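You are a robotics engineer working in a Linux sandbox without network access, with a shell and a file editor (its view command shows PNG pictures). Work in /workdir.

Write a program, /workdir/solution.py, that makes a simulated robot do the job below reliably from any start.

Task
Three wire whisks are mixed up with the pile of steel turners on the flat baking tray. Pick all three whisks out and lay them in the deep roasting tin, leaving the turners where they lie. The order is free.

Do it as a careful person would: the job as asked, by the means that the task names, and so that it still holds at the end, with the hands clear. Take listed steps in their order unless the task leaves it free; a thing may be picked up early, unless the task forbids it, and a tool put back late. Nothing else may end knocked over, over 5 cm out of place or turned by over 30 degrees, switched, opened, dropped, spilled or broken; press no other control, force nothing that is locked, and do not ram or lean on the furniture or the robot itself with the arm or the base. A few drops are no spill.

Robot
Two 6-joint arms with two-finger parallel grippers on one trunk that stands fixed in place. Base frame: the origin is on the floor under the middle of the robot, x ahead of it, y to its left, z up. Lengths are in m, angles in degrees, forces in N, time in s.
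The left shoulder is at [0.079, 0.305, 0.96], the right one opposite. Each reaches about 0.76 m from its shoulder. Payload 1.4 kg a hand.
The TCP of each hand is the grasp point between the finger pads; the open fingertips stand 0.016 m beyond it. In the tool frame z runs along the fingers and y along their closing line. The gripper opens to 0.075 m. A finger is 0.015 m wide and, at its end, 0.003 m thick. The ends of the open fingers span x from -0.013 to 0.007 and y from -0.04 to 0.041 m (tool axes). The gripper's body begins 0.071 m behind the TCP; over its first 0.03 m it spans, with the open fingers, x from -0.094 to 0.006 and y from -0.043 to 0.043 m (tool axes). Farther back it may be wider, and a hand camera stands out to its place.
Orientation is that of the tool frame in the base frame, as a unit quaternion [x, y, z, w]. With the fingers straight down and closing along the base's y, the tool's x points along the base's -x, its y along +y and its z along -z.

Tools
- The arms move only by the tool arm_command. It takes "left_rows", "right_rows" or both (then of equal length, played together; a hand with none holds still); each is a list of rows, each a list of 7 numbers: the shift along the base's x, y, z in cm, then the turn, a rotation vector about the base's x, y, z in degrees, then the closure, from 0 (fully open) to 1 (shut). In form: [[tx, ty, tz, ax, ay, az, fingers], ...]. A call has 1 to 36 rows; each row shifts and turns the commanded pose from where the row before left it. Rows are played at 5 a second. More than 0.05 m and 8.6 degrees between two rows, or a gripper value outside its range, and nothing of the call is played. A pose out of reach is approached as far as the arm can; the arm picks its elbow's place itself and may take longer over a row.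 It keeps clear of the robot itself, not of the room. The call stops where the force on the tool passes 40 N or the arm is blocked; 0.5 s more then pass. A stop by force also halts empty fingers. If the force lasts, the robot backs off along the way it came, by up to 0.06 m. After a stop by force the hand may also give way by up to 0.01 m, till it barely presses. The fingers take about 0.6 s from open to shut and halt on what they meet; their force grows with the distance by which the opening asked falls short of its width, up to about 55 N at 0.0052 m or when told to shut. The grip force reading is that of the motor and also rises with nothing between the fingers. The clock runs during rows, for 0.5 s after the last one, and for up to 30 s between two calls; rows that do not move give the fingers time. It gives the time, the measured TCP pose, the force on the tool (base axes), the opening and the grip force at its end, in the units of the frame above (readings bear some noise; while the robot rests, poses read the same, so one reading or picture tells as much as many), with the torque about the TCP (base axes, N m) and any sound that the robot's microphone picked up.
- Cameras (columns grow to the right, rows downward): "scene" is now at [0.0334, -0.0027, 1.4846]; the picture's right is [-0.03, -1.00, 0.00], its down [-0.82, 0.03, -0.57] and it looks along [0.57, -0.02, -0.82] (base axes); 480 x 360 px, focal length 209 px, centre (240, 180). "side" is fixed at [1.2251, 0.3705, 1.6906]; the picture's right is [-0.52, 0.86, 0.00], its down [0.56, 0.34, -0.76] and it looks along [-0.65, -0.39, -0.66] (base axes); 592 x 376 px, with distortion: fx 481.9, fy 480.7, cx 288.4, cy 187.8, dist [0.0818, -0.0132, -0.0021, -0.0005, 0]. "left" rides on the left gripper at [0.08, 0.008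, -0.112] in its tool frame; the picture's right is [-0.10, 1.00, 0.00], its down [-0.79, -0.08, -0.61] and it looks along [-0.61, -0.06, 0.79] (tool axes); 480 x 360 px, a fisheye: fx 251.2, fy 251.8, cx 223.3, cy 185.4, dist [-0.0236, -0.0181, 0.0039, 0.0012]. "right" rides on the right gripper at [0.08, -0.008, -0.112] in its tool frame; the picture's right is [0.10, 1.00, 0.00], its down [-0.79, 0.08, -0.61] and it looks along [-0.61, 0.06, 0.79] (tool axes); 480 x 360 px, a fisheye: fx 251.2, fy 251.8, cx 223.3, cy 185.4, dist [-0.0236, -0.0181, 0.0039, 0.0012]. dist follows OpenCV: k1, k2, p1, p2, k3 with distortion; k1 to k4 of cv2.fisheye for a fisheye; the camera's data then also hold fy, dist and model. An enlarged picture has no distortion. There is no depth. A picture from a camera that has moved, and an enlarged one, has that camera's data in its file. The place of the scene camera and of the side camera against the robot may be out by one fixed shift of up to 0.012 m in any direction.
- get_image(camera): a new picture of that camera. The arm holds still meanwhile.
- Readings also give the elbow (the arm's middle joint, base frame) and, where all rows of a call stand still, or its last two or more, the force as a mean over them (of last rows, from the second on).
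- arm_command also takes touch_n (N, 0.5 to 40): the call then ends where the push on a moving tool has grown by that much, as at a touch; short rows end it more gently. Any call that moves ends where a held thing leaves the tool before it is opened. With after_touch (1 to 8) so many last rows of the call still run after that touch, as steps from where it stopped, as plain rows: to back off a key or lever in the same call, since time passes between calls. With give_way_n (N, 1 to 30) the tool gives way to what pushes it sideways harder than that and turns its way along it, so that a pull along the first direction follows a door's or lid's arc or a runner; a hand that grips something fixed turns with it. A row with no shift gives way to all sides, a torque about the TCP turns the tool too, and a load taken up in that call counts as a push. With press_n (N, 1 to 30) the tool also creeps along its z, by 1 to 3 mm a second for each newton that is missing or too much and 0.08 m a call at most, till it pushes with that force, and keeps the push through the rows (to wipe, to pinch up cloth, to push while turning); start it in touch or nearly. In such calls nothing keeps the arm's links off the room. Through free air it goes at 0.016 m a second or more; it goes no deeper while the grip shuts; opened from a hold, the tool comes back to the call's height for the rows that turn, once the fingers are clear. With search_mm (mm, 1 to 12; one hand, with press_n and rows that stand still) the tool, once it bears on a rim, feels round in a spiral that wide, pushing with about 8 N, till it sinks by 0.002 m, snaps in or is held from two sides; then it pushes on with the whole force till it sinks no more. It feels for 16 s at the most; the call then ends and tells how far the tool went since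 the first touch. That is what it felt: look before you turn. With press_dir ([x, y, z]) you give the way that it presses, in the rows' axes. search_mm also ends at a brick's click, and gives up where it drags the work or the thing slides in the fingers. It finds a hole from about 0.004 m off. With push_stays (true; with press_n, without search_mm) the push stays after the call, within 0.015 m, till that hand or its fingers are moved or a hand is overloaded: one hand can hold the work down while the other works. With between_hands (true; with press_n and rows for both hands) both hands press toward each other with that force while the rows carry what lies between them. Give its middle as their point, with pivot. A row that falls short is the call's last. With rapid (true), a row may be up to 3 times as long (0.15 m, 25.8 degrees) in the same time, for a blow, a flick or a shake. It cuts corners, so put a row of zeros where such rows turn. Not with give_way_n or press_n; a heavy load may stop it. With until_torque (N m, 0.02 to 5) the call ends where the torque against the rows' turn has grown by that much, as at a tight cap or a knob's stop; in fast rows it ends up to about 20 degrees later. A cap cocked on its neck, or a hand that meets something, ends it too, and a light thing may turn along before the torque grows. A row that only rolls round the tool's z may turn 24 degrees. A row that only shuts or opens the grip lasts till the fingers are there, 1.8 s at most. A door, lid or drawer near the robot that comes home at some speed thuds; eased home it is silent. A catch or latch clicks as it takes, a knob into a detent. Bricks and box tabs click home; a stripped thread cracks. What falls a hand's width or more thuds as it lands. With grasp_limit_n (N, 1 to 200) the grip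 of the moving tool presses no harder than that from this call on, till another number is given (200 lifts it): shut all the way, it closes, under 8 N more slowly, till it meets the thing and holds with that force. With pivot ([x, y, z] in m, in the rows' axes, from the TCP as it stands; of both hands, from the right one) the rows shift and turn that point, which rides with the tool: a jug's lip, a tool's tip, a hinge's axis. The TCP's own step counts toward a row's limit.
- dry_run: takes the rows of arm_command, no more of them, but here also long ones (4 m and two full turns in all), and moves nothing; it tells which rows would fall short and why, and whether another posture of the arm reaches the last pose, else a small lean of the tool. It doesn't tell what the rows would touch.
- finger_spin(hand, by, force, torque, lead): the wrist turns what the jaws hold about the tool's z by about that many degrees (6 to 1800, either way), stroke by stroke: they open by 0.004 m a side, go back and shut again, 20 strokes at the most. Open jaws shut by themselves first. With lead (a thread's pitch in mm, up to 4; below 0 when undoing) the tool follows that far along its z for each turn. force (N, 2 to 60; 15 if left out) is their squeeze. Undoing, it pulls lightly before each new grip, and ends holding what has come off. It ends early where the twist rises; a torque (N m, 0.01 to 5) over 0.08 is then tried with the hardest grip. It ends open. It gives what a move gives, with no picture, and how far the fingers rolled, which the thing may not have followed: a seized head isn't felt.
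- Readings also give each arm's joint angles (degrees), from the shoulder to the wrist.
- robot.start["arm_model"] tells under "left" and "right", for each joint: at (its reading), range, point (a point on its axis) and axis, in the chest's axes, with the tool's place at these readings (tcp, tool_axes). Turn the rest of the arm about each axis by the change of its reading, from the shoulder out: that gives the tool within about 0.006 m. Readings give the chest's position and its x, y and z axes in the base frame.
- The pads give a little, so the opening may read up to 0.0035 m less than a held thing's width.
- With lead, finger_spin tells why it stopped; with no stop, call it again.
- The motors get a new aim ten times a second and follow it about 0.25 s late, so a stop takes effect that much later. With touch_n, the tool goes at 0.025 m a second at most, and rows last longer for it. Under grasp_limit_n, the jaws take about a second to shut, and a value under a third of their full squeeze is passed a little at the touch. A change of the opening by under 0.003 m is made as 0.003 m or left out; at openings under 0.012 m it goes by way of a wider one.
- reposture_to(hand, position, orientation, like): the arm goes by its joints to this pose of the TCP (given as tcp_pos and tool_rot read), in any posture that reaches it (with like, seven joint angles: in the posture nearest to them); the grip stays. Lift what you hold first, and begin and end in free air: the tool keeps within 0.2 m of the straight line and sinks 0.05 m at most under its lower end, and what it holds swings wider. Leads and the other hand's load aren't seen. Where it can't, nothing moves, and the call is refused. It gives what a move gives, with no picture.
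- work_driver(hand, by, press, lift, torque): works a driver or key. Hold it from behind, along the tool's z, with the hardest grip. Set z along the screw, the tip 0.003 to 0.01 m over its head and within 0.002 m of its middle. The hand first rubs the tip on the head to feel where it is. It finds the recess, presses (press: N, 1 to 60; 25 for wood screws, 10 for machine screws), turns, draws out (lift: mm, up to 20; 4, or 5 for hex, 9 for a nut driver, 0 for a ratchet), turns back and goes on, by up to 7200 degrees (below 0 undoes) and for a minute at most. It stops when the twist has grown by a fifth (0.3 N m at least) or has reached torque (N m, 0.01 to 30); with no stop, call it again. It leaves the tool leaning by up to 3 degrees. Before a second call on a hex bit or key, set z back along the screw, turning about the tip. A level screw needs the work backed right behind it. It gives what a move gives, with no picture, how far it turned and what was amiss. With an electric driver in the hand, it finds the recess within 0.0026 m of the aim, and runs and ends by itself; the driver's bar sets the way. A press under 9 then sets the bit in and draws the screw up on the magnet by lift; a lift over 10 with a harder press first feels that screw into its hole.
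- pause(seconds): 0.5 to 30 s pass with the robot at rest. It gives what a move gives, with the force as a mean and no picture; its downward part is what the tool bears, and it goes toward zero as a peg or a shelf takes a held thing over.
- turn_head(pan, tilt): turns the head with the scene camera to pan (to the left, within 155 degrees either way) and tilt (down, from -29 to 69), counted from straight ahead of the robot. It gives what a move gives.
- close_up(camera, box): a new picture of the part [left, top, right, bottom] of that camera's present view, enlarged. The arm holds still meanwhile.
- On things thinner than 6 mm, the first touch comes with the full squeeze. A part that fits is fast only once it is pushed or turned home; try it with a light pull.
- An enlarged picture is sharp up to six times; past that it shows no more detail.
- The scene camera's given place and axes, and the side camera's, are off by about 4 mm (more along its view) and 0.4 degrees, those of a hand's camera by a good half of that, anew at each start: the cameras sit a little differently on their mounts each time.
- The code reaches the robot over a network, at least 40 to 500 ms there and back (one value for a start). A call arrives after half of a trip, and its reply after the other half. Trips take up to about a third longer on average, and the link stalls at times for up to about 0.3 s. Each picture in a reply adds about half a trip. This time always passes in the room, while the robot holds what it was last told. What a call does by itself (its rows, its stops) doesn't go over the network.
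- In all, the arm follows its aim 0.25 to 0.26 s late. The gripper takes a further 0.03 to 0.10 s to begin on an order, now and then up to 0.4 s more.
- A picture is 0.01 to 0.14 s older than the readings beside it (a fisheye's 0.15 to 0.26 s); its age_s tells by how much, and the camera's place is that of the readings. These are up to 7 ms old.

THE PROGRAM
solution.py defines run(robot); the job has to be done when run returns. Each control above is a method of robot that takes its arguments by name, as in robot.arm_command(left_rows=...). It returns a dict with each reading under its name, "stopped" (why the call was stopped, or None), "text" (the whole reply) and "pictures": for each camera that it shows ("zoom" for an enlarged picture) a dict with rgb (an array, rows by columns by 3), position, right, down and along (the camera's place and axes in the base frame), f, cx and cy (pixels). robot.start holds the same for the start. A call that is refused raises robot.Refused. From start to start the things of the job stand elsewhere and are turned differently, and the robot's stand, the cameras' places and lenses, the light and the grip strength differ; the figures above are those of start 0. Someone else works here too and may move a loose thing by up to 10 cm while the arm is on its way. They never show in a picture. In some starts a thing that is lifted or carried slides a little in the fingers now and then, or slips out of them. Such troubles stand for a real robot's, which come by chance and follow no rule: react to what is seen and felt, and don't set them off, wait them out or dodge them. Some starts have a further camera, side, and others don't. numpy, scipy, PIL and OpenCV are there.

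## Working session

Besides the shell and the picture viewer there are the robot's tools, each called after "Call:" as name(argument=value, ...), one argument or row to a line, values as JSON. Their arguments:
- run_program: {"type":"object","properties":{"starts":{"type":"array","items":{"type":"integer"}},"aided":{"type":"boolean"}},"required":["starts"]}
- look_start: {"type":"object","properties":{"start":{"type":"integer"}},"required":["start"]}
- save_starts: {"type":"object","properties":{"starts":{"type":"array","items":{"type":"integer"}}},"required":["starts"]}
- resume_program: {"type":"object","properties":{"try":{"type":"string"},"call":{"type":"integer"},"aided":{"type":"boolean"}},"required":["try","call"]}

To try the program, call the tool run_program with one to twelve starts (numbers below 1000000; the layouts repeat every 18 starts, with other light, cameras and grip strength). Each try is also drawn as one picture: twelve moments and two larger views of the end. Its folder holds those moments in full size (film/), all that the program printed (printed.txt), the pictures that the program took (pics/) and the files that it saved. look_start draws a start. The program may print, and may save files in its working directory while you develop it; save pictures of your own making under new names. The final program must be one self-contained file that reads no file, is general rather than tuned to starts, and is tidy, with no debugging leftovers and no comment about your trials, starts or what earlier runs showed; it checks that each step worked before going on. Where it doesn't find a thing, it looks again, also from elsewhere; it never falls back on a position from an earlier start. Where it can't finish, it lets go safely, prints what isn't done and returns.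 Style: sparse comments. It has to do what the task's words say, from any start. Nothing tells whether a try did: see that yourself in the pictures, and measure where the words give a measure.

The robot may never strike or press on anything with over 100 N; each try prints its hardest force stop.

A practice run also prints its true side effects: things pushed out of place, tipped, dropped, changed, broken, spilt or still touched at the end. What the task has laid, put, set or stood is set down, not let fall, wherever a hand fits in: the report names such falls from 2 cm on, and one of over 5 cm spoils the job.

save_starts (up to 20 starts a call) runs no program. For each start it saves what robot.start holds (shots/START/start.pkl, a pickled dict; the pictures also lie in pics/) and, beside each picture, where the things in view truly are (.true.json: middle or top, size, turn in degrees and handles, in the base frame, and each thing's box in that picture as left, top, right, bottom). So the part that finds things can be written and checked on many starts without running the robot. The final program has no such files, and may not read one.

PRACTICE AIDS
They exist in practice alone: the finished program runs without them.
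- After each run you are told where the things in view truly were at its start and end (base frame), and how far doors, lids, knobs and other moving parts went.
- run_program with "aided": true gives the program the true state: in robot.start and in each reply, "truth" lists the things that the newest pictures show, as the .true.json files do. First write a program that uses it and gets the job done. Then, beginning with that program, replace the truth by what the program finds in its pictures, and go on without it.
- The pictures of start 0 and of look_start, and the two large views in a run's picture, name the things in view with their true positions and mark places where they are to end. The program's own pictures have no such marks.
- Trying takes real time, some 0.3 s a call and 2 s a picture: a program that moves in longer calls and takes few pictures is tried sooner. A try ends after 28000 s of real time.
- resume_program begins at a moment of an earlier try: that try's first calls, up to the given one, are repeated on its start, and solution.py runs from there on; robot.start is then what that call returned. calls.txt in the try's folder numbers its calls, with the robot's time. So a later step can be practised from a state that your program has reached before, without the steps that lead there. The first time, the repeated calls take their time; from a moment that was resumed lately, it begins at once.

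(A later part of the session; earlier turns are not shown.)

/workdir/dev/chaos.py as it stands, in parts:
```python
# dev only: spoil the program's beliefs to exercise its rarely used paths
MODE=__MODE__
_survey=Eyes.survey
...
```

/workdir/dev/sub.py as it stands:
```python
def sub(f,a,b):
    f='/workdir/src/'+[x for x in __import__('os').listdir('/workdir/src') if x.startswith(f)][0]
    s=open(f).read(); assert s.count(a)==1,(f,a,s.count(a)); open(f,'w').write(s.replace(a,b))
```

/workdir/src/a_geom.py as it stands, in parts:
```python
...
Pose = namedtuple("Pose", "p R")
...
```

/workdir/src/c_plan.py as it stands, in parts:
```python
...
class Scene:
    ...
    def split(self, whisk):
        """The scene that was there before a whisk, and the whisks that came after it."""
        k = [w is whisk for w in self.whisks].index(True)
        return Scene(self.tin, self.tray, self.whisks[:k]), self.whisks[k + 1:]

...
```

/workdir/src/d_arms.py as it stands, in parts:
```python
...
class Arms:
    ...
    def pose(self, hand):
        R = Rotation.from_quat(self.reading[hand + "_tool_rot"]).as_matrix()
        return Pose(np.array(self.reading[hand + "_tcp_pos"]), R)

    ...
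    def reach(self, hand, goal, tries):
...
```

Call:
run_program(
  starts=[1,8,13],
  aided=true,
)

```text
start 1: the program ran to its end; ended at 359 s after 186 calls; force stops 0; side effects: whisk was let fall 2 cm into its place; picture: runs/020_start1/film.png
truly, at the start (base frame, m): whisk middle [0.641, 0.101, 0.895], turned -87.0 degrees; sheet top [0.542, -0.331, 0.864], turned -45.0 degrees; whisk middle [0.549, 0.093, 0.9], turned -90.0 degrees; whisk middle [0.444, 0.102, 0.896], turned -86.0 degrees; roasting tin middle [0.542, -0.331, 0.885], turned -45.0 degrees; turner middle [0.555, 0.192, 0.87], turned 0.0 degrees; turner middle [0.555, 0.102, 0.87], turned -180.0 degrees; baking tray middle [0.565, 0.103, 0.87], turned 0.0 degrees; turner middle [0.555, 0.012, 0.87], turned 0.0 degrees
truly, at the end (base frame, m): whisk middle [0.59, -0.231, 0.878], turned -41.0 degrees; sheet top [0.542, -0.331, 0.864], turned -45.0 degrees; whisk middle [0.564, -0.333, 0.878], turned -41.0 degrees; whisk middle [0.439, -0.388, 0.888], turned 136.0 degrees
Done: all three whisks lie in the tin.

start 8: the program ran to its end; ended at 281 s after 196 calls; force stops 0; side effects: none; picture: runs/020_start8/film.png
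truly, at the start (base frame, m): whisk middle [0.591, 0.264, 0.895], turned -87.0 degrees; sheet top [0.532, -0.218, 0.864], turned -57.0 degrees; whisk middle [0.499, 0.257, 0.9], turned -90.0 degrees; whisk middle [0.394, 0.265, 0.896], turned -86.0 degrees; turner middle [0.505, 0.265, 0.87], turned -180.0 degrees; turner middle [0.505, 0.355, 0.87], turned 0.0 degrees; roasting tin middle [0.532, -0.218, 0.885], turned -57.0 degrees; baking tray middle [0.515, 0.266, 0.87], turned 0.0 degrees; turner middle [0.505, 0.175, 0.87], turned 0.0 degrees
truly, at the end (base frame, m): whisk middle [0.641, -0.202, 0.882], turned -57.0 degrees; sheet top [0.532, -0.218, 0.864], turned -57.0 degrees; whisk middle [0.538, -0.192, 0.882], turned -60.0 degrees; whisk middle [0.499, -0.292, 0.882], turned -60.0 degrees
Done: all three whisks lie in the tin.

start 13: the program ran to its end; ended at 399 s after 229 calls; force stops 0; side effects: none; picture: runs/020_start13/film.png
truly, at the start (base frame, m): whisk middle [0.59, 0.091, 0.895], turned -87.0 degrees; sheet top [0.551, -0.237, 0.864], turned -180.0 degrees; whisk middle [0.5, 0.083, 0.9], turned -90.0 degrees; whisk middle [0.394, 0.092, 0.896], turned -86.0 degrees; roasting tin middle [0.551, -0.237, 0.885], turned -180.0 degrees; turner middle [0.505, 0.182, 0.87], turned 0.0 degrees; turner middle [0.505, 0.092, 0.87], turned -180.0 degrees; baking tray middle [0.515, 0.093, 0.87], turned 0.0 degrees; turner middle [0.505, 0.002, 0.87], turned 0.0 degrees
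truly, at the end (base frame, m): whisk middle [0.508, -0.345, 0.882], turned -10.0 degrees; sheet top [0.551, -0.237, 0.864], turned -180.0 degrees; whisk middle [0.544, -0.164, 0.882], turned -10.0 degrees; whisk middle [0.579, -0.235, 0.882], turned -6.0 degrees
Setback: stopped in row 8 (left hand): the held thing left the tool; the commanded pose is now the measured one.
Done: all three whisks lie in the tin.
```

```bash
cd /workdir && cat runs/020_start1/events.txt; echo; head -12 runs/020_start8/events.txt; echo; head -8 runs/020_start13/events.txt; ls runs/019*; cat runs/020_start1/calls.txt | head -70
```

```text
t80 c51 survey tin [ 0.54  -0.333  2.358] tray [0.561 0.104 0.009] (0.534 0.089 0.895 y-90 t5) (0.630 0.098 0.895 y-87 t5) (0.436 0.097 0.895 y-85 t5) [2.48, 2.31, 2.26, 1.61, 1.59] TRUE (0.641 0.101 0.895 y-87 t7) (0.546 0.079 0.900 y-90 t2) (0.444 0.102 0.896 y-86 t3)
t80 c51 choose ('right', 4.8, '(0.436 0.097 0.895 y-85 t5)', 's0.094', 'ax', [0.94, -0.0, -0.34], 'roll30')
t91 c55 lying right (0.440 0.093 0.895 y-85 t5) d5 [1.73, 1.43, 1.35, 1.21] TRUE (0.444 0.102 0.896 y-86 t3)
t96 c58 centre (0.441 0.093 0.895 y-88 t5) d7 [1.75]
t100 c59 reach right [-1.  0. -2.] lag [-3.  1.  5.] F [-8.2, -11.7, -1.4]
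t101 c60 grip right 0 0.0172 F [-4.2, -5.7, 0.7]
t114 c63 routed right w 0.017 believed (0.434 -0.364 1.063 y135 t-3)
t114 c68 tin same
t123 c70 reach right [-0.  0.  6.] lag [ 0. -0. 11.] F [-0.7, -0.2, 2.7]
t126 c72 grip right 0.042 0.042 F [0.6, 1.0, 1.1]
t126 c72 set down right cost0.1 (0.452 -0.373 0.888 y135 t5)
t134 c85 survey tin [ 0.54  -0.333  2.357] tray [0.561 0.104 0.007] (0.542 0.079 0.895 y-91 t5) (0.631 0.097 0.895 y-86 t5) (0.441 -0.390 0.887 y139 t5) [2.57, 2.47, 2.16, 1.33, 1.21] TRUE (0.641 0.101 0.895 y-87 t7) (0.546 0.079 0.900 y-90 t2) (0.439 -0.388 0.888 y136 t60)
t134 c85 choose ('left', 0.3, '(0.542 0.079 0.895 y-91 t5)', 's0.093', 'ax', [-1.0, 0.0, 0.0], 'roll15')
t157 c88 lying left (0.541 0.082 0.895 y-90 t5) d4 [1.75, 1.72, 1.51, 1.16] TRUE (0.546 0.079 0.900 y-90 t2)
t161 c91 centre (0.544 0.082 0.895 y-89 t5) d3 [1.72]
t165 c92 reach left [ 2. -2. -0.] lag [ 0. -3.  7.] F [-7.4, 3.4, 0.3]
t166 c93 grip left 0 0.0186 F [-2.0, 1.7, 0.7]
t179 c96 routed left w 0.0185 believed (0.525 0.001 1.043 y1 t-2)
t179 c98 swing left 0 [1.72, 0.51, 0.44] believed (0.525 0.001 1.043 y1 t-2) fit (0.514 -0.006 1.044 y-2 t-2) TRUE (0.511 0.001 1.050 y-7 t86)
t189 c101 offered (0.511 -0.004 1.038 y-1 t-4) exp (0.525 0.001 1.043 y1 t-2) s0.107 [1.82] TRUE (0.512 0.002 1.050 y-7 t86)
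t194 c102 reach right [-1.  1.  4.] lag [-1. -1.  5.] F [1.0, -0.2, 2.1]
t194 c104 offered (0.509 -0.001 1.036 y1 t-4) exp (0.511 -0.004 1.038 y-1 t-4) s0.108 [1.76] TRUE (0.512 0.002 1.050 y-7 t86)
t199 c105 reach right [-1. -1. -5.] lag [-3. -2.  1.] F [-4.0, -1.8, -2.2]
t200 c106 reach right [-0.  0. -4.] lag [-3. -2. -3.] F [-2.0, -0.8, -2.7]
t202 c107 grip right 0 0.0213 F [-1.8, -0.9, 0.4]
t204 c108 grip left 0.042 0.0424 F [-3.8, 1.2, -1.9]
t215 c111 handed over cost0.3 taken s0.039 [-0.94  0.    0.34] roll50
t221 c113 routed right w 0.0198 believed (0.542 -0.339 1.063 y-47 t19)
t221 c118 tin same
t229 c120 reach right [2. 0. 1.] lag [-5.  3. -1.] F [4.7, 2.3, 0.1]
t231 c121 grip right 0.042 0.0417 F [1.7, 0.9, 0.0]
t231 c121 set down right cost0.2 (0.552 -0.345 0.888 y-45 t5)
t240 c134 survey tin [ 0.54  -0.333  2.358] tray [0.561 0.104 0.007] (0.630 0.098 0.895 y-87 t5) (0.562 -0.339 0.887 y-41 t5) (0.441 -0.390 0.887 y139 t5) [2.62, 2.58, 2.21, 1.32, 1.23] TRUE (0.641 0.101 0.895 y-87 t7) (0.564 -0.333 0.878 y-41 t172) (0.439 -0.388 0.888 y136 t60)
t240 c134 choose ('left', 1.2, '(0.630 0.098 0.895 y-87 t5)', 's0.093', 'ax', [-0.98, 0.0, 0.17], 'roll25')
t261 c137 lying left (0.628 0.109 0.896 y-86 t5) d11 [1.54, 1.26, 1.21, 1.14] TRUE (0.641 0.101 0.895 y-87 t7)
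t265 c140 centre (0.632 0.109 0.896 y-84 t5) d4 [1.39]
t269 c141 reach left [ 0. -1.  2.] lag [-3.  1.  3.] F [-12.2, 3.6, -1.0]
t271 c142 grip left 0 0.0 F [-4.7, 1.7, -0.2]
t273 c143 grip left 0.0504 0.0504 F [1.2, -0.2, 1.1]
t274 c144 reach left [-0.  0.  1.] lag [1. 1. 8.] F [-1.1, 1.2, 1.4]
t276 c145 grip left 0 0.0173 F [-3.6, 0.8, 1.2]
t288 c148 routed left w 0.0173 believed (0.529 0.003 1.034 y1 t-3)
t288 c150 swing left 0 [1.92, 0.54, 0.53, 0.52] believed (0.529 0.003 1.034 y1 t-3) fit (0.528 -0.008 1.033 y-3 t-3) TRUE (0.524 0.000 1.040 y-7 t110)
t299 c153 offered (0.525 -0.004 1.031 y-0 t-3) exp (0.529 0.003 1.034 y1 t-3) s0.096 [1.8] TRUE (0.523 -0.001 1.040 y-7 t110)
t303 c154 reach right [-2. -0.  3.] lag [-1. -2.  5.] F [0.2, -0.8, 1.3]
t303 c156 offered (0.522 -0.005 1.031 y0 t-4) exp (0.525 -0.004 1.031 y-0 t-3) s0.099 [1.64] TRUE (0.523 -0.001 1.040 y-7 t110)
t308 c157 reach right [-1.  1. -3.] lag [-1. -2.  2.] F [-1.3, -1.4, 0.2]
t309 c158 reach right [ 0.  1. -2.] lag [-1. -1. -0.] F [-4.4, -1.8, -2.0]
t311 c159 grip right 0 0.0221 F [-3.8, -1.0, 0.2]
t312 c160 grip left 0.042 0.0423 F [3.7, -1.4, -1.0]
t323 c163 handed over cost0.7 taken s0.039 [-0.94  0.    0.34] roll60
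t330 c165 routed right w 0.0221 believed (0.565 -0.242 1.067 y-48 t17)
t330 c170 tin same
t338 c172 reach right [1. 2. 1.] lag [-4.  3.  3.] F [0.8, 1.3, -0.1]
t340 c173 grip right 0.042 0.0421 F [0.1, 0.3, 0.4]
t340 c173 set down right cost0.7 (0.578 -0.244 0.888 y-45 t5)
t350 c186 survey tin [ 0.54  -0.333  2.357] tray [0.562 0.104 0.006] (0.562 -0.338 0.887 y-41 t5) (0.588 -0.236 0.887 y-41 t5) (0.441 -0.390 0.887 y139 t5) [2.6, 2.58, 2.5, 1.33, 1.18] TRUE (0.590 -0.231 0.878 y-41 t172) (0.564 -0.333 0.878 y-41 t172) (0.439 -0.388 0.888 y136 t60)
t350 c186 choose None

t38 c43 survey tin [ 0.544 -0.217  2.147] tray [0.523 0.273 0.004] (0.486 0.235 0.896 y-90 t5) (0.591 0.265 0.895 y-86 t5) (0.397 0.265 0.895 y-85 t5) [2.37, 2.35, 2.11, 2.0, 1.68] TRUE (0.591 0.264 0.895 y-87 t7) (0.496 0.242 0.900 y-90 t2) (0.394 0.265 0.896 y-86 t3)
t38 c43 choose ('left', 0.0, '(0.397 0.265 0.895 y-85 t5)', 's0.093', 'ax', [-1.0, 0.0, 0.0], 'roll5')
t46 c46 lying left (0.388 0.266 0.895 y-85 t5) d9 [2.04, 1.73, 1.69, 1.43] TRUE (0.394 0.265 0.896 y-86 t3)
t50 c49 centre (0.390 0.266 0.895 y-85 t5) d2 [2.11]
t52 c50 reach left [ 0.  0. -1.] lag [0. 1. 4.] F [0.2, 0.7, 2.8]
t54 c51 grip left 0 0.0197 F [1.6, 0.5, 2.1]
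t65 c54 routed left w 0.0197 believed (0.526 0.004 1.045 y1 t-1)
t65 c56 swing left 0 [1.99, 0.79, 0.78, 0.51] believed (0.526 0.004 1.045 y1 t-1) fit (0.525 -0.002 1.044 y1 t-2) TRUE (0.522 0.002 1.048 y-3 t75)
t74 c59 offered (0.512 -0.015 1.037 y2 t-2) exp (0.526 0.004 1.045 y1 t-1) s0.107 [1.97, 0.78] TRUE (0.522 0.002 1.048 y-3 t75)
t77 c60 reach right [ 1. -0.  4.] lag [ 2. -3.  4.] F [0.8, -0.1, 2.5]
t77 c62 offered (0.516 -0.013 1.034 y3 t-3) exp (0.512 -0.015 1.037 y2 t-2) s0.103 [1.97] TRUE (0.522 0.002 1.048 y-3 t75)
t80 c63 reach right [-4.  1. -4.] lag [-2. -2.  0.] F [-4.2, -2.4, -0.9]

t69 c50 survey tin [ 0.558 -0.237  0.012] tray [0.518 0.097 0.005] (0.594 0.095 0.895 y-85 t5) (0.487 0.059 0.904 y-96 t8) (0.397 0.094 0.895 y-85 t5) [2.48, 2.34, 2.18, 1.65, 1.38] TRUE (0.590 0.091 0.895 y-87 t7) (0.497 0.069 0.900 y-90 t2) (0.394 0.092 0.896 y-86 t3)
t69 c50 choose ('left', 0.0, '(0.397 0.094 0.895 y-85 t5)', 's0.093', 'ax', [-1.0, 0.0, 0.0], 'roll5')
t78 c53 lying left (0.391 0.096 0.895 y-85 t5) d8 [1.94, 1.88, 1.61, 1.44] TRUE (0.394 0.092 0.896 y-86 t3)
t82 c56 centre (0.392 0.096 0.895 y-84 t5) d1 [2.09]
t85 c57 reach left [ 1. -1.  0.] lag [ 0. -1.  6.] F [1.3, 0.6, 1.9]
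t87 c58 grip left 0 0.0195 F [-1.7, 0.4, 0.9]
t99 c61 routed left w 0.0195 believed (0.523 -0.001 1.045 y1 t-1)
t99 c63 swing left 0 [1.8, 0.56, 0.37] believed (0.523 -0.001 1.045 y1 t-1) fit (0.535 -0.005 1.039 y-0 t-3) TRUE (0.521 -0.002 1.046 y-4 t72)
runs/019_start0:
calls.txt
film
film.png
log.pkl
pics
printed.txt
solution.py

runs/019_start1:
calls.txt
film
film.png
log.pkl
pics
printed.txt
solution.py

runs/019_start12:
calls.txt
film
film.png
log.pkl
pics
printed.txt
solution.py

runs/019_start7:
calls.txt
film
film.png
log.pkl
pics
printed.txt
solution.py
1 1.8 s arm_command
2 6.6 s arm_command
3 8.3 s turn_head
4 8.8 s get_image
5 9.5 s close_up
6 10.2 s close_up
7 11.0 s close_up
8 11.7 s close_up
9 12.5 s close_up
10 13.2 s close_up
11 13.9 s close_up
12 14.7 s close_up
13 21.2 s turn_head
14 21.7 s get_image
15 22.4 s close_up
16 23.2 s close_up
17 23.9 s close_up
18 24.6 s close_up
19 25.3 s close_up
20 26.0 s close_up
21 26.8 s close_up
22 27.5 s close_up
23 28.2 s close_up
24 28.9 s close_up
25 29.7 s close_up
26 30.5 s close_up
27 35.4 s turn_head
28 35.8 s get_image
29 36.5 s close_up
30 37.4 s close_up
31 38.1 s close_up
32 38.8 s close_up
33 39.6 s close_up
34 40.4 s close_up
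35 41.1 s close_up
36 41.9 s close_up
37 42.6 s close_up
38 43.3 s close_up
39 44.0 s close_up
40 44.7 s close_up
41 52.0 s arm_command
42 52.5 s get_image
43 53.2 s close_up
44 59.5 s arm_command
45 60.0 s get_image
46 60.7 s close_up
47 67.2 s arm_command
48 67.6 s get_image
49 68.4 s close_up
50 72.8 s turn_head
51 79.7 s arm_command
52 88.9 s arm_command
53 91.3 s arm_command
54 91.7 s get_image
55 92.4 s close_up
56 95.9 s arm_command
57 96.3 s get_image
58 97.0 s close_up
59 99.5 s arm_command
60 101.4 s arm_command
61 104.0 s arm_command
62 106.0 s arm_command
63 114.3 s arm_command
64 114.8 s get_image
65 115.5 s close_up
66 116.2 s close_up
67 117.0 s close_up
68 117.8 s close_up
69 121.3 s arm_command
70 123.1 s arm_command
```

View /workdir/runs/020_start1/film.png

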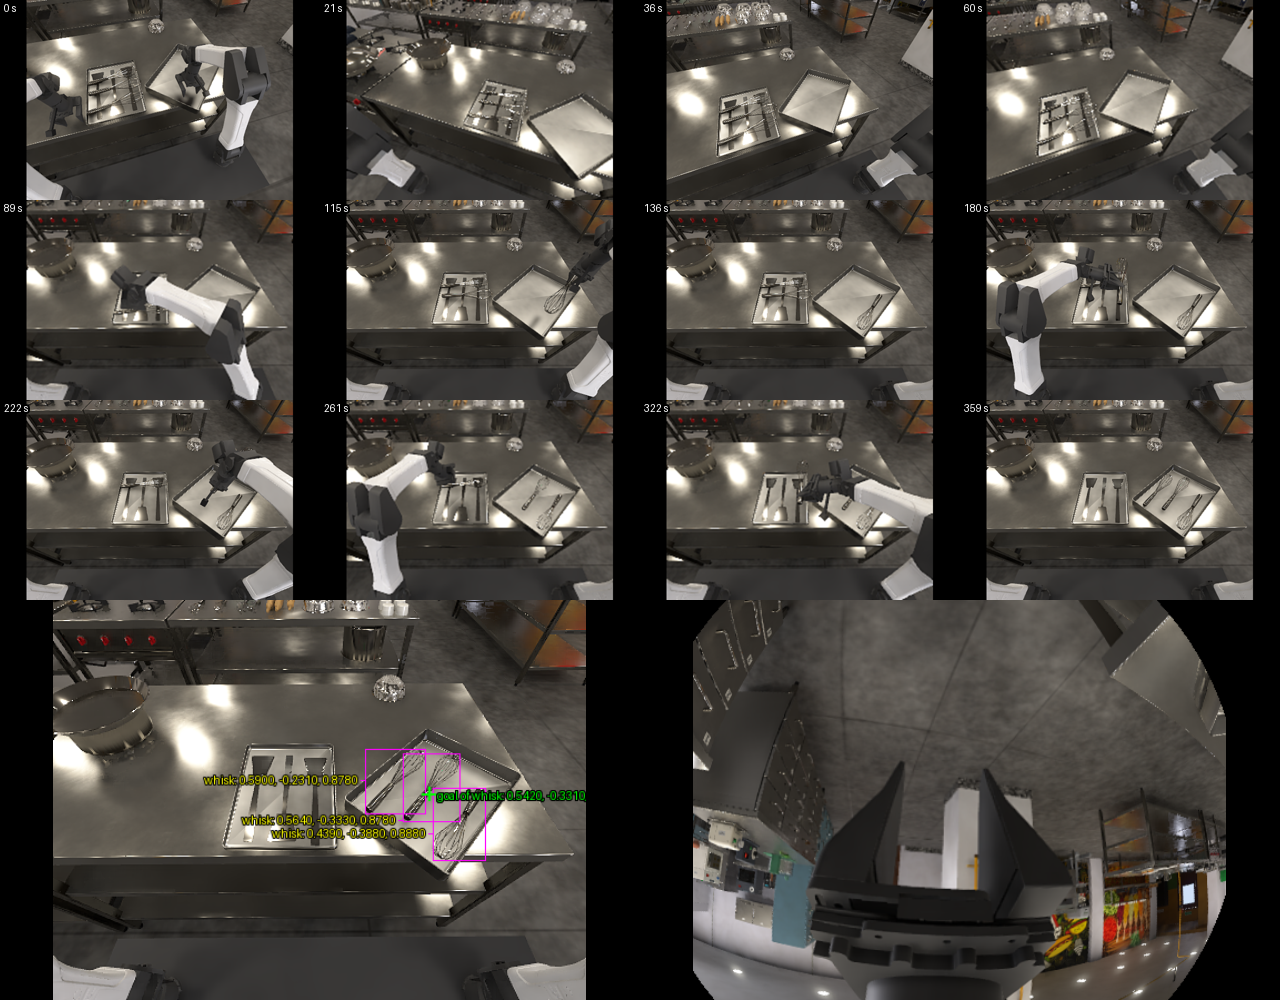

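```bash
cd /workdir && cat dev/t8.py; python dev/t8.py 020_start1 68 74; python dev/t8.py 020_start1 118 123;  python dev/t8.py 020_start1 170 175; grep -l "let fall" runs/*/printed.txt | head
```

```text
exec(open('/workdir/dev/common.py').read()); load('a','b','c')
L=pickle.load(open('runs/'+sys.argv[1]+'/log.pkl','rb'))
a,b=int(sys.argv[2]),int(sys.argv[3])
for n,name,kw,st,T in L['moves']:
    if a<=n<=b:
        hs=[h for h in SIDE if h+'_rows' in kw]
        print(n,name,'t%.1f'%st['t'],[(h,len(kw[h+'_rows']),np.round(np.sum(kw[h+'_rows'],0)[:3],1).tolist(),st[h+'_tcp_pos'],st[h+'_wrist_force'],st[h+'_grip_width'],st[h+'_joint angles']) for h in hs])
        if len(sys.argv)>4: print(st['text'][:1500]); print([k for k in st if 'reach' in k])
69 arm_command t121.3 [('right', 11, [1.5, -0.8, -15.5], [0.4843, -0.4065, 0.9209], [1.0, 1.2, 1.3], 0.017, [-15.6, 31.0, 0.0, 78.0, 54.9, 93.5, 29.9])]
70 arm_command t123.1 [('right', 4, [0.3, -0.1, -3.5], [0.4868, -0.407, 0.8925], [-0.7, -0.2, 2.7], 0.017, [-15.7, 33.0, 0.0, 81.3, 50.1, 93.1, 29.8])]
71 arm_command t124.3 [('right', 1, [0.0, 0.0, 0.4], [0.4867, -0.407, 0.8926], [-0.8, 0.5, 0.8], 0.017, [-15.7, 33.0, 0.0, 81.3, 50.2, 93.1, 29.8])]
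72 arm_command t126.0 [('right', 3, [0.0, 0.0, 0.0], [0.4867, -0.407, 0.8924], [0.6, 1.0, 1.1], 0.042, [-15.8, 33.0, 0.0, 81.3, 50.2, 93.1, 29.8])]
73 arm_command t128.2 [('right', 6, [-1.9, 0.9, 7.7], [0.4668, -0.3989, 0.9551], [0.6, 0.6, -3.5], 0.042, [-15.5, 28.4, 0.0, 74.0, 63.8, 93.1, 30.0])]
74 arm_command t133.1 [('right', 19, [-35.4, -20.8, 13.2], [0.1158, -0.6081, 1.0946], [1.9, -2.1, 1.4], 0.042, [-79.8, -4.3, 0.0, 84.4, 70.0, 90.0, 0.4])]
119 arm_command t227.6 [('right', 9, [0.0, 0.0, -12.5], [0.4677, -0.2647, 0.9126], [-4.6, -0.7, -1.0], 0.0198, [8.2, 24.0, 0.0, 90.5, 51.0, 109.2, 50.3])]
120 arm_command t229.2 [('right', 3, [0.7, -0.3, -2.8], [0.4766, -0.2676, 0.8851], [4.7, 2.3, 0.1], 0.0198, [7.6, 26.1, 0.0, 94.0, 44.0, 109.2, 49.9])]
121 arm_command t231.1 [('right', 3, [0.0, 0.0, 0.0], [0.4803, -0.2672, 0.885], [1.7, 0.9, 0.0], 0.0417, [7.6, 26.1, 0.0, 94.3, 42.7, 109.2, 49.8])]
122 arm_command t233.2 [('right', 6, [-2.5, 2.4, 7.2], [0.4546, -0.2465, 0.9502], [0.4, -0.8, -2.2], 0.0417, [11.5, 19.9, 0.0, 87.7, 57.8, 110.9, 53.8])]
123 arm_command t238.9 [('right', 23, [-34.2, -35.9, 13.6], [0.1146, -0.6054, 1.0908], [1.9, -1.9, -0.5], 0.0417, [-79.8, -4.7, 0.0, 85.4, 69.8, 90.2, 0.0])]
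171 arm_command t336.3 [('right', 9, [0.0, -0.0, -12.5], [0.495, -0.1654, 0.9175], [0.0, 0.8, 0.5], 0.0221, [19.5, 32.2, 0.0, 77.3, 55.6, 109.5, 62.7])]
172 arm_command t338.1 [('right', 4, [0.5, -0.1, -3.1], [0.5015, -0.1646, 0.8879], [0.8, 1.3, -0.1], 0.0221, [19.4, 33.7, 0.0, 81.9, 48.2, 109.5, 61.8])]
173 arm_command t339.9 [('right', 3, [0.0, 0.0, 0.0], [0.5035, -0.1658, 0.8885], [0.1, 0.3, 0.4], 0.0421, [19.4, 33.7, 0.0, 81.9, 47.8, 110.2, 61.8])]
174 arm_command t342.2 [('right', 6, [-3.0, 2.0, 7.2], [0.4747, -0.1486, 0.9481], [0.3, -0.7, -2.5], 0.0421, [23.1, 28.6, 0.0, 75.9, 61.3, 111.6, 65.6])]
175 arm_command t348.9 [('right', 28, [-36.2, -45.7, 13.8], [0.1137, -0.6078, 1.0938], [1.1, -2.7, 0.5], 0.0421, [-80.1, -4.6, 0.0, 84.9, 69.7, 89.9, 0.0])]
```

```bash
cd /workdir && cat > dev/t30.py <<'EOF'
import glob,re,numpy as np
R=[]
for f in sorted(glob.glob('/workdir/runs/01[678]_*/events.txt')+glob.glob('/workdir/runs/02*/events.txt')):
    L=open(f).read().split('\n')
    for i,l in enumerate(L):
        if ' set down ' in l:
            for j in range(i-1,i-4,-1):
                m=re.search(r'reach \w+ \[(.*?)\] lag \[(.*?)\] F \[(.*?)\]',L[j])
                if m:
                    R.append([float(m[1].split()[2]),float(m[2].split()[2]),float(m[3].split(',')[2])]);break
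R=np.array(R);print(len(R))
for k,n in enumerate(['resid','lag','Fz']): print(n,np.percentile(R[:,k],[0,5,25,50,75,95,100]))
EOF
python dev/t30.py
```

```text
116
resid [-2. -0.  1.  3.  6. 12. 16.]
lag [-6.   -4.25 -1.    1.5   6.   13.   34.  ]
Fz [-3.4   -2.325 -0.1    1.     2.05   4.325  6.2  ]
```

```bash
cd /workdir && python - <<'EOF'
import sys; sys.path.insert(0,'/workdir/dev')
from sub import sub
sub('e','''        arms.reach(hand, place.pose, 1)
''','''        arms.reach(hand, Pose(place.pose.p - 0.005 * Z, place.pose.R), 1)
''')
EOF
sed "s/__MODE__/'shift'/" dev/chaos.py > /tmp/chaos.py && dev/build.sh src/e_job.py dev/recorder.py dev/debug.py /tmp/chaos.py && python -c "import solution"
```

```text
(no output)
```

Call:
run_program(
  starts=[2,4,9,11,15,16],
  aided=true,
)

```text
start 2: the program ran to its end; ended at 242 s after 161 calls; force stops 0; side effects: none; picture: runs/021_start2/film.png
truly, at the start (base frame, m): whisk middle [0.564, 0.268, 0.895], turned -86.0 degrees; sheet top [0.595, -0.157, 0.864], turned -94.0 degrees; whisk middle [0.475, 0.262, 0.9], turned -90.0 degrees; whisk middle [0.369, 0.27, 0.896], turned -86.0 degrees; turner middle [0.481, 0.27, 0.87], turned -180.0 degrees; baking tray middle [0.491, 0.271, 0.87], turned 0.0 degrees; turner middle [0.481, 0.36, 0.87], turned 0.0 degrees; turner middle [0.481, 0.18, 0.87], turned 0.0 degrees; roasting tin middle [0.595, -0.157, 0.885], turned -94.0 degrees
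truly, at the end (base frame, m): whisk middle [0.686, -0.124, 0.878], turned 88.0 degrees; sheet top [0.595, -0.157, 0.864], turned -94.0 degrees; whisk middle [0.52, -0.13, 0.892], turned -92.0 degrees; whisk middle [0.595, -0.196, 0.882], turned 83.0 degrees
Done: all three whisks lie in the tin.

start 4: the program ran to its end; ended at 339 s after 190 calls; force stops 0; side effects: none; picture: runs/021_start4/film.png
truly, at the start (base frame, m): whisk middle [0.591, 0.225, 0.895], turned -87.0 degrees; sheet top [0.691, -0.137, 0.864], turned -7.0 degrees; whisk middle [0.499, 0.218, 0.9], turned -90.0 degrees; whisk middle [0.393, 0.226, 0.896], turned -85.0 degrees; turner middle [0.505, 0.226, 0.87], turned -180.0 degrees; turner middle [0.505, 0.316, 0.87], turned 0.0 degrees; baking tray middle [0.515, 0.227, 0.87], turned 0.0 degrees; roasting tin middle [0.691, -0.137, 0.885], turned -7.0 degrees; turner middle [0.505, 0.136, 0.87], turned 0.0 degrees
truly, at the end (base frame, m): whisk middle [0.681, -0.043, 0.882], turned -9.0 degrees; sheet top [0.691, -0.137, 0.864], turned -7.0 degrees; whisk middle [0.674, -0.123, 0.882], turned -12.0 degrees; whisk middle [0.657, -0.213, 0.882], turned -12.0 degrees
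Setback: the whisk is not where it was.
Done: all three whisks lie in the tin.

start 9: the program ran to its end; ended at 338 s after 229 calls; force stops 0; side effects: none; picture: runs/021_start9/film.png
truly, at the start (base frame, m): whisk middle [0.641, 0.293, 0.895], turned -87.0 degrees; sheet top [0.689, -0.145, 0.864], turned -34.0 degrees; whisk middle [0.55, 0.285, 0.9], turned -90.0 degrees; whisk middle [0.444, 0.294, 0.896], turned -85.0 degrees; turner middle [0.555, 0.294, 0.87], turned -180.0 degrees; baking tray middle [0.565, 0.295, 0.87], turned 0.0 degrees; turner middle [0.555, 0.384, 0.87], turned 0.0 degrees; turner middle [0.555, 0.204, 0.87], turned 0.0 degrees; roasting tin middle [0.689, -0.145, 0.885], turned -34.0 degrees
truly, at the end (base frame, m): whisk middle [0.649, -0.091, 0.882], turned -35.0 degrees; sheet top [0.689, -0.145, 0.864], turned -34.0 degrees; whisk middle [0.62, -0.198, 0.882], turned -40.0 degrees; whisk middle [0.75, -0.025, 0.886], turned -38.0 degrees
Setback: the whisk is not where it was.
Setback: stopped in row 7 (left hand): the held thing left the tool; the commanded pose is now the measured one.
Done: all three whisks lie in the tin.

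start 11: the program ran to its end; ended at 302 s after 181 calls; force stops 0; side effects: none; picture: runs/021_start11/film.png
truly, at the start (base frame, m): whisk middle [0.601, 0.119, 0.895], turned -87.0 degrees; sheet top [0.554, -0.29, 0.864], turned -86.0 degrees; whisk middle [0.509, 0.112, 0.9], turned -91.0 degrees; whisk middle [0.403, 0.12, 0.896], turned -86.0 degrees; turner middle [0.515, 0.12, 0.87], turned -180.0 degrees; turner middle [0.515, 0.21, 0.87], turned 0.0 degrees; roasting tin middle [0.554, -0.29, 0.885], turned -86.0 degrees; baking tray middle [0.525, 0.121, 0.87], turned 0.0 degrees; turner middle [0.515, 0.03, 0.87], turned 0.0 degrees
truly, at the end (base frame, m): whisk middle [0.662, -0.27, 0.882], turned -86.0 degrees; sheet top [0.554, -0.29, 0.864], turned -86.0 degrees; whisk middle [0.57, -0.324, 0.882], turned -92.0 degrees; whisk middle [0.457, -0.351, 0.888], turned 91.0 degrees
Setback: the whisk is not where it was.
Done: all three whisks lie in the tin.

start 15: the program ran to its end; ended at 306 s after 197 calls; force stops 0; side effects: none; picture: runs/021_start15/film.png
truly, at the start (base frame, m): whisk middle [0.641, 0.17, 0.895], turned -87.0 degrees; sheet top [0.557, -0.267, 0.864], turned -74.0 degrees; whisk middle [0.548, 0.162, 0.9], turned -90.0 degrees; whisk middle [0.443, 0.171, 0.896], turned -85.0 degrees; roasting tin middle [0.557, -0.267, 0.885], turned -74.0 degrees; turner middle [0.555, 0.171, 0.87], turned -180.0 degrees; turner middle [0.555, 0.261, 0.87], turned 0.0 degrees; baking tray middle [0.565, 0.172, 0.87], turned 0.0 degrees; turner middle [0.555, 0.081, 0.87], turned 0.0 degrees
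truly, at the end (base frame, m): whisk middle [0.648, -0.261, 0.882], turned -75.0 degrees; sheet top [0.557, -0.267, 0.864], turned -74.0 degrees; whisk middle [0.466, -0.324, 0.888], turned -88.0 degrees; whisk middle [0.584, -0.303, 0.882], turned -74.0 degrees
Done: all three whisks lie in the tin.

start 16: the program ran to its end; ended at 245 s after 160 calls; force stops 0; side effects: none; picture: runs/021_start16/film.png
truly, at the start (base frame, m): whisk middle [0.591, 0.107, 0.895], turned -87.0 degrees; sheet top [0.559, -0.219, 0.864], turned 1.0 degrees; whisk middle [0.499, 0.099, 0.9], turned -90.0 degrees; whisk middle [0.394, 0.108, 0.896], turned -86.0 degrees; roasting tin middle [0.559, -0.219, 0.885], turned 1.0 degrees; turner middle [0.505, 0.198, 0.87], turned 0.0 degrees; turner middle [0.505, 0.108, 0.87], turned -180.0 degrees; baking tray middle [0.515, 0.109, 0.87], turned 0.0 degrees; turner middle [0.505, 0.018, 0.87], turned 0.0 degrees
truly, at the end (base frame, m): whisk middle [0.531, -0.12, 0.888], turned 0.0 degrees; sheet top [0.559, -0.219, 0.864], turned 1.0 degrees; whisk middle [0.605, -0.307, 0.882], turned -6.0 degrees; whisk middle [0.549, -0.212, 0.882], turned -3.0 degrees
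Done: all three whisks lie in the tin.
```

```bash
cd /workdir && for s in 2 4 9 11 15 16; do echo == $s; grep -E "CHAOS|lying|tin |FAILED|set down" runs/021_start$s/events.txt | cut -c1-210; done; sed "s/__MODE__/'drop'/" dev/chaos.py > /tmp/chaos.py && dev/build.sh src/e_job.py dev/recorder.py dev/debug.py /tmp/chaos.py && python -c "import solution"
```

```text
== 2
t6 c12 survey tin [ 0.595 -0.161  1.507] tray [0.492 0.274 0.003] (0.558 0.267 0.895 y-85 t5) (0.366 0.269 0.895 y-85 t5) (0.474 0.263 0.895 y-91 t5) [2.33, 2.21, 2.08, 1.34, 1.19] TRUE (0.564 0.268 0.895 y-86 
t6 c12 CHAOS whisks [0.096 0.017 0.   ]
t22 c15 lying left (0.478 0.279 0.895 y-90 t5) d30 [2.06, 1.82, 1.55, 0.9] TRUE (0.476 0.261 0.900 y-90 t3)
t25 c18 lying left (0.477 0.273 0.895 y-90 t5) d6 [2.13, 1.88, 1.64, 1.48] TRUE (0.476 0.261 0.900 y-90 t3)
t41 c33 tin same
t48 c36 set down left cost4.8 (0.507 -0.119 0.888 y-94 t5)
t60 c50 survey tin [ 0.594 -0.161  1.507] tray [0.493 0.274 0.002] (0.559 0.266 0.895 y-85 t5) (0.520 -0.132 0.887 y-92 t4) (0.366 0.269 0.895 y-85 t5) [2.6, 2.19, 2.06, 1.32, 1.18] TRUE (0.564 0.268 0.895 y-86
t60 c50 CHAOS tin [-0.03   0.088  0.   ]
t75 c53 lying left (0.371 0.269 0.895 y-86 t5) d6 [2.04, 1.44, 1.32, 1.32] TRUE (0.369 0.270 0.896 y-86 t3)
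t129 c85 tin [ 0.594 -0.161  1.506]
t134 c94 tin same
t141 c97 set down right cost2.3 (0.592 -0.197 0.888 y86 t5)
t151 c110 survey tin [ 0.594 -0.161  1.508] tray [0.492 0.274 0.001] (0.559 0.267 0.895 y-85 t5) (0.520 -0.133 0.887 y-92 t5) (0.602 -0.200 0.887 y88 t5) [2.63, 2.54, 2.07, 1.33, 1.18] TRUE (0.564 0.268 0.895 y
t167 c113 lying left (0.565 0.270 0.896 y-84 t5) d7 [1.9, 1.43, 1.33, 1.2] TRUE (0.564 0.268 0.895 y-86 t7)
t222 c145 tin same
t229 c148 set down right cost3.8 (0.686 -0.132 0.888 y86 t5)
t239 c161 survey tin [ 0.594 -0.161  1.507] tray [0.494 0.278 0.001] (0.520 -0.133 0.887 y-92 t4) (0.602 -0.200 0.887 y88 t5) (0.686 -0.125 0.887 y91 t4) [2.59, 2.53, 2.16, 1.33, 1.21] TRUE (0.686 -0.124 0.878 
t239 c161 CHAOS tin [ 0.075 -0.033  0.   ]
== 4
t6 c12 survey tin [ 0.699 -0.135  3.014] tray [0.524 0.235 0.001] (0.397 0.229 0.895 y-85 t5) (0.592 0.228 0.895 y-87 t5) (0.501 0.211 0.895 y-91 t5) [2.31, 2.19, 2.08, 1.27, 1.24] TRUE (0.591 0.225 0.895 y-87 
t6 c12 CHAOS whisks [-0.049  0.017  0.   ]
t25 c15 find_lying RAISED the whisk is not where it was [1.63, 1.86, 1.69, 1.35, 1.47, 1.5]
t25 c15 FAILED transfer None
t37 c28 survey tin [ 0.699 -0.135  3.014] tray [0.522 0.235 0.003] (0.397 0.229 0.895 y-85 t5) (0.592 0.228 0.895 y-86 t5) (0.501 0.209 0.895 y-91 t5) [2.3, 2.18, 2.08, 1.27, 1.26] TRUE (0.591 0.225 0.895 y-87 
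t37 c28 CHAOS tin [ 0.047 -0.068  0.   ]
t56 c31 lying left (0.398 0.230 0.895 y-82 t5) d6 [1.99, 1.79, 1.49, 1.15] TRUE (0.393 0.226 0.896 y-86 t3)
t114 c61 tin [ 0.699 -0.135  3.016]
t120 c68 tin same
t128 c71 set down right cost0.3 (0.652 -0.220 0.888 y-7 t5)
t137 c84 survey tin [ 0.699 -0.135  3.013] tray [0.525 0.235 0.003] (0.592 0.227 0.895 y-87 t5) (0.501 0.208 0.895 y-91 t5) (0.667 -0.215 0.887 y-8 t4) [2.32, 2.2, 2.12, 1.36, 1.24] TRUE (0.591 0.225 0.895 y-87
t156 c87 lying left (0.501 0.208 0.895 y-87 t5) d10 [2.1, 1.89, 1.55, 1.37] TRUE (0.496 0.203 0.900 y-90 t2)
t213 c117 tin same
t221 c120 set down right cost1.0 (0.664 -0.130 0.888 y-7 t5)
t231 c133 survey tin [ 0.699 -0.135  3.014] tray [0.524 0.235 0.002] (0.592 0.227 0.895 y-86 t5) (0.663 -0.214 0.887 y-8 t5) (0.682 -0.123 0.887 y-8 t5) [2.3, 2.19, 2.12, 1.27, 1.25] TRUE (0.591 0.225 0.895 y-8
t231 c133 CHAOS tin [0.067 0.022 0.   ]
t248 c136 lying left (0.595 0.228 0.895 y-83 t5) d6 [1.77, 1.39, 1.35, 1.11] TRUE (0.591 0.225 0.895 y-87 t7)
t308 c167 tin [ 0.699 -0.135  3.013]
t314 c174 tin same
t323 c177 set down right cost2.1 (0.674 -0.041 0.888 y-1 t5)
t334 c190 survey tin [ 0.699 -0.135  3.014] tray [0.525 0.237 0.003] (0.669 -0.214 0.887 y-7 t5) (0.681 -0.123 0.887 y-9 t5) (0.688 -0.044 0.887 y-6 t5) [2.45, 2.34, 2.16, 1.26, 1.26] TRUE (0.681 -0.043 0.882 y
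== 9
t6 c14 survey tin [ 0.694 -0.139  2.544] tray [ 0.568  0.302 -0.001] (0.638 0.296 0.895 y-86 t5) (0.443 0.295 0.895 y-85 t5) (0.550 0.280 0.895 y-91 t5) [2.39, 2.27, 2.09, 1.41, 1.3] TRUE (0.641 0.293 0.895 y-8
t6 c14 CHAOS whisks [-0.088 -0.041  0.   ]
t22 c17 find_lying RAISED the whisk is not where it was [0.98, 1.92, 1.11, 1.29, 1.37, 1.33]
t22 c17 FAILED transfer None
t33 c32 survey tin [ 0.695 -0.139  2.545] tray [ 0.568  0.302 -0.   ] (0.550 0.276 0.895 y-91 t5) (0.638 0.296 0.895 y-86 t5) (0.443 0.295 0.895 y-85 t5) [2.44, 2.27, 2.09, 1.4, 1.28] TRUE (0.641 0.293 0.895 y-
t33 c32 CHAOS tin [0.033 0.068 0.   ]
t49 c35 lying left (0.450 0.297 0.895 y-87 t5) d12 [1.93, 1.82, 1.51, 1.16] TRUE (0.443 0.294 0.896 y-86 t3)
t58 c41 FAILED transfer stopped in row 7 (left hand): the held thing left the tool; the commanded pose is now the measured one
t68 c57 survey tin [ 0.695 -0.139  2.543] tray [ 0.568  0.302 -0.   ] (0.550 0.276 0.895 y-91 t5) (0.638 0.296 0.895 y-86 t5) (0.447 0.312 0.895 y-89 t5) [2.45, 2.38, 2.1, 1.41, 1.28] TRUE (0.641 0.293 0.895 y-
t84 c60 lying left (0.555 0.273 0.895 y-92 t5) d9 [1.93, 1.8, 1.64, 1.56] TRUE (0.547 0.271 0.900 y-90 t2)
t140 c94 tin same
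t146 c97 set down right cost0.8 (0.615 -0.193 0.888 y-34 t5)
t155 c112 survey tin [ 0.694 -0.139  2.542] tray [0.568 0.302 0.001] (0.637 0.296 0.895 y-86 t5) (0.447 0.312 0.895 y-89 t5) (0.621 -0.200 0.887 y-37 t5) [2.4, 2.31, 2.11, 1.4, 1.29] TRUE (0.641 0.293 0.895 y-8
t155 c112 CHAOS tin [-0.066 -0.067  0.   ]
t171 c115 lying left (0.649 0.297 0.895 y-87 t5) d15 [1.8, 1.54, 1.19, 1.1] TRUE (0.641 0.293 0.895 y-87 t7)
t223 c146 tin [ 0.671 -0.123  2.544]
t227 c153 tin same
t234 c157 set down right cost1.8 (0.641 -0.103 0.888 y-34 t5)
t244 c172 survey tin [ 0.693 -0.141  2.542] tray [0.569 0.302 0.002] (0.447 0.312 0.895 y-89 t5) (0.621 -0.200 0.887 y-37 t5) (0.654 -0.093 0.887 y-32 t5) [2.38, 2.33, 2.31, 1.49, 1.35] TRUE (0.649 -0.091 0.882
t259 c175 lying left (0.451 0.311 0.895 y-89 t5) d4 [2.01, 1.43, 1.34, 1.21] TRUE (0.443 0.304 0.902 y-88 t4)
t318 c210 tin same
t324 c213 set down right cost8.0 (0.722 -0.034 0.888 y-34 t5)
t335 c229 survey tin [ 0.692 -0.141  2.544] tray [ 0.571  0.303 -0.001] (0.622 -0.201 0.887 y-37 t5) (0.653 -0.093 0.887 y-32 t5) (0.752 -0.024 0.887 y-37 t5) [2.33, 2.29, 2.19, 1.51, 1.37] TRUE (0.649 -0.091 0
== 11
t6 c12 survey tin [ 0.559 -0.291  1.609] tray [ 0.536  0.124 -0.01 ] (0.610 0.120 0.895 y-86 t5) (0.411 0.122 0.895 y-87 t5) (0.523 0.113 0.895 y-90 t5) [2.3, 2.22, 2.08, 1.34, 1.32] TRUE (0.601 0.119 0.895 y-8
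t6 c12 CHAOS whisks [0.057 0.044 0.   ]
t24 c15 find_lying RAISED the whisk is not where it was [1.47, 1.52, 1.6, 1.44, 1.15, 0.75]
t24 c15 FAILED transfer None
t37 c28 survey tin [ 0.559 -0.291  1.609] tray [ 0.537  0.125 -0.01 ] (0.610 0.120 0.895 y-87 t5) (0.411 0.122 0.895 y-87 t5) (0.523 0.113 0.895 y-90 t5) [2.3, 2.21, 2.09, 1.33, 1.32] TRUE (0.601 0.119 0.895 y-
t37 c28 CHAOS tin [-0.03   0.088  0.   ]
t57 c32 lying right (0.396 0.108 0.917 y-87 t14) d28 [1.59, 1.32, 1.27] TRUE (0.403 0.120 0.896 y-86 t3)
t60 c35 lying right (0.399 0.104 0.918 y-87 t14) d5 [1.57, 1.33, 1.3, 1.2] TRUE (0.403 0.120 0.896 y-86 t3)
t77 c51 tin [ 0.555 -0.293  1.631]
t91 c59 tin same
t100 c63 set down right cost0.4 (0.468 -0.334 0.888 y93 t5)
t108 c76 survey tin [ 0.559 -0.291  1.609] tray [ 0.538  0.126 -0.009] (0.608 0.120 0.895 y-88 t5) (0.519 0.101 0.895 y-92 t4) (0.468 -0.352 0.887 y95 t5) [2.41, 2.37, 2.1, 1.33, 1.3] TRUE (0.601 0.119 0.895 y-
t125 c79 lying left (0.504 0.102 0.895 y-93 t5) d16 [1.78, 1.69, 1.3, 1.26] TRUE (0.507 0.097 0.900 y-90 t2)
t182 c109 tin same
t190 c112 set down right cost2.1 (0.560 -0.325 0.888 y-88 t5)
t199 c125 survey tin [ 0.559 -0.291  1.608] tray [ 0.538  0.126 -0.01 ] (0.608 0.120 0.895 y-88 t5) (0.468 -0.352 0.887 y95 t5) (0.572 -0.325 0.887 y-89 t5) [2.48, 2.41, 2.11, 1.33, 1.29] TRUE (0.601 0.119 0.89
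t199 c125 CHAOS tin [-0.073 -0.051  0.   ]
t216 c128 lying left (0.593 0.124 0.895 y-88 t5) d16 [1.54, 1.32, 1.19, 1.18] TRUE (0.601 0.119 0.895 y-87 t7)
t274 c158 tin [ 0.561 -0.292  1.626]
t279 c165 tin same
t287 c168 set down right cost4.3 (0.650 -0.268 0.888 y-81 t5)
t297 c181 survey tin [ 0.558 -0.29   1.617] tray [ 0.538  0.126 -0.006] (0.468 -0.352 0.887 y95 t5) (0.572 -0.325 0.887 y-89 t5) (0.665 -0.272 0.887 y-84 t5) [2.47, 2.42, 1.99, 1.33, 1.14] TRUE (0.662 -0.270 0.
== 15
t6 c14 survey tin [ 0.556 -0.27   1.842] tray [ 0.568  0.171 -0.   ] (0.631 0.166 0.895 y-87 t5) (0.439 0.165 0.895 y-86 t5) (0.544 0.146 0.895 y-91 t5) [2.36, 2.36, 2.22, 1.49, 1.4] TRUE (0.641 0.170 0.895 y-8
t6 c14 CHAOS whisks [0.096 0.017 0.   ]
t23 c17 lying left (0.551 0.139 0.896 y-89 t5) d49 [1.65, 1.62, 1.51, 1.39] TRUE (0.546 0.148 0.900 y-90 t2)
t26 c20 lying left (0.547 0.140 0.896 y-89 t5) d4 [1.72, 1.62, 1.37, 1.22] TRUE (0.546 0.148 0.900 y-90 t2)
t82 c52 tin same
t89 c55 set down right cost0.8 (0.478 -0.327 0.888 y-74 t5)
t98 c70 survey tin [ 0.556 -0.272  1.845] tray [0.569 0.171 0.   ] (0.632 0.164 0.895 y-87 t5) (0.460 -0.324 0.887 y-85 t5) (0.439 0.165 0.895 y-86 t5) [2.4, 2.35, 2.2, 1.5, 1.4] TRUE (0.641 0.170 0.895 y-87 t7
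t98 c70 CHAOS tin [-0.03   0.088  0.   ]
t115 c73 lying left (0.444 0.166 0.895 y-84 t5) d5 [1.8, 1.44, 1.38, 1.11] TRUE (0.443 0.171 0.896 y-86 t3)
t169 c105 tin [ 0.489 -0.202  1.572]
t183 c115 tin [ 0.558 -0.272  1.841]
t196 c125 tin same
t205 c129 set down right cost1.3 (0.567 -0.304 0.888 y-75 t5)
t214 c144 survey tin [ 0.555 -0.272  1.846] tray [0.569 0.171 0.001] (0.632 0.164 0.895 y-87 t5) (0.460 -0.329 0.887 y-85 t5) (0.576 -0.305 0.887 y-72 t5) [2.55, 2.45, 2.25, 1.5, 1.39] TRUE (0.641 0.170 0.895 y
t230 c147 lying left (0.640 0.167 0.896 y-84 t5) d8 [1.62, 1.33, 1.19, 1.19] TRUE (0.641 0.170 0.895 y-87 t7)
t284 c179 tin same
t293 c182 set down right cost3.1 (0.646 -0.264 0.888 y-68 t5)
t302 c197 survey tin [ 0.556 -0.273  1.841] tray [0.569 0.171 0.002] (0.460 -0.326 0.887 y-84 t5) (0.576 -0.305 0.887 y-72 t5) (0.638 -0.264 0.887 y-73 t5) [2.51, 2.42, 2.42, 1.5, 1.38] TRUE (0.648 -0.261 0.882
t302 c197 CHAOS tin [0.041 0.004 0.   ]
== 16
t6 c12 survey tin [ 0.565 -0.217  0.01 ] tray [0.521 0.114 0.004] (0.400 0.112 0.895 y-86 t5) (0.600 0.110 0.895 y-86 t5) (0.508 0.094 0.895 y-91 t5) [2.48, 2.28, 2.2, 1.42, 1.34] TRUE (0.591 0.107 0.895 y-87 t
t6 c12 CHAOS whisks [0.058 0.019 0.   ]
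t24 c15 lying left (0.590 0.110 0.895 y-89 t5) d22 [1.75, 1.41, 1.33, 1.18] TRUE (0.591 0.107 0.895 y-87 t7)
t42 c31 tin same
t49 c34 set down left cost4.9 (0.528 -0.128 0.888 y1 t5)
t61 c48 survey tin [ 0.565 -0.217  0.006] tray [0.521 0.114 0.005] (0.543 -0.126 0.887 y3 t5) (0.400 0.111 0.895 y-86 t5) (0.506 0.093 0.895 y-90 t5) [2.5, 2.29, 2.18, 1.42, 1.35] TRUE (0.531 -0.120 0.888 y0 t6
t61 c48 CHAOS tin [0.033 0.068 0.   ]
t78 c51 lying left (0.393 0.119 0.913 y-88 t14) d16 [1.85, 1.4, 1.38, 1.27] TRUE (0.394 0.108 0.896 y-86 t3)
t132 c84 tin [ 0.565 -0.217  0.009]
t138 c93 tin same
t146 c96 set down right cost0.2 (0.546 -0.218 0.888 y0 t5)
t154 c109 survey tin [ 0.565 -0.217  0.007] tray [0.523 0.116 0.002] (0.543 -0.126 0.887 y3 t5) (0.496 0.092 0.895 y-91 t5) (0.561 -0.218 0.887 y0 t5) [2.5, 2.39, 2.28, 1.42, 1.33] TRUE (0.531 -0.120 0.888 y0 t
t171 c112 lying left (0.487 0.089 0.895 y-92 t5) d9 [1.78, 1.45, 1.42, 1.33] TRUE (0.485 0.086 0.899 y-90 t3)
t226 c144 tin same
t233 c147 set down right cost0.2 (0.599 -0.307 0.888 y0 t5)
t241 c160 survey tin [ 0.564 -0.217  0.004] tray [0.523 0.116 0.002] (0.541 -0.126 0.887 y3 t5) (0.561 -0.218 0.887 y0 t5) (0.619 -0.315 0.887 y-2 t5) [2.4, 2.34, 2.28, 1.42, 1.35] TRUE (0.531 -0.120 0.888 y0 t
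t241 c160 CHAOS tin [-0.073 -0.051  0.   ]
```

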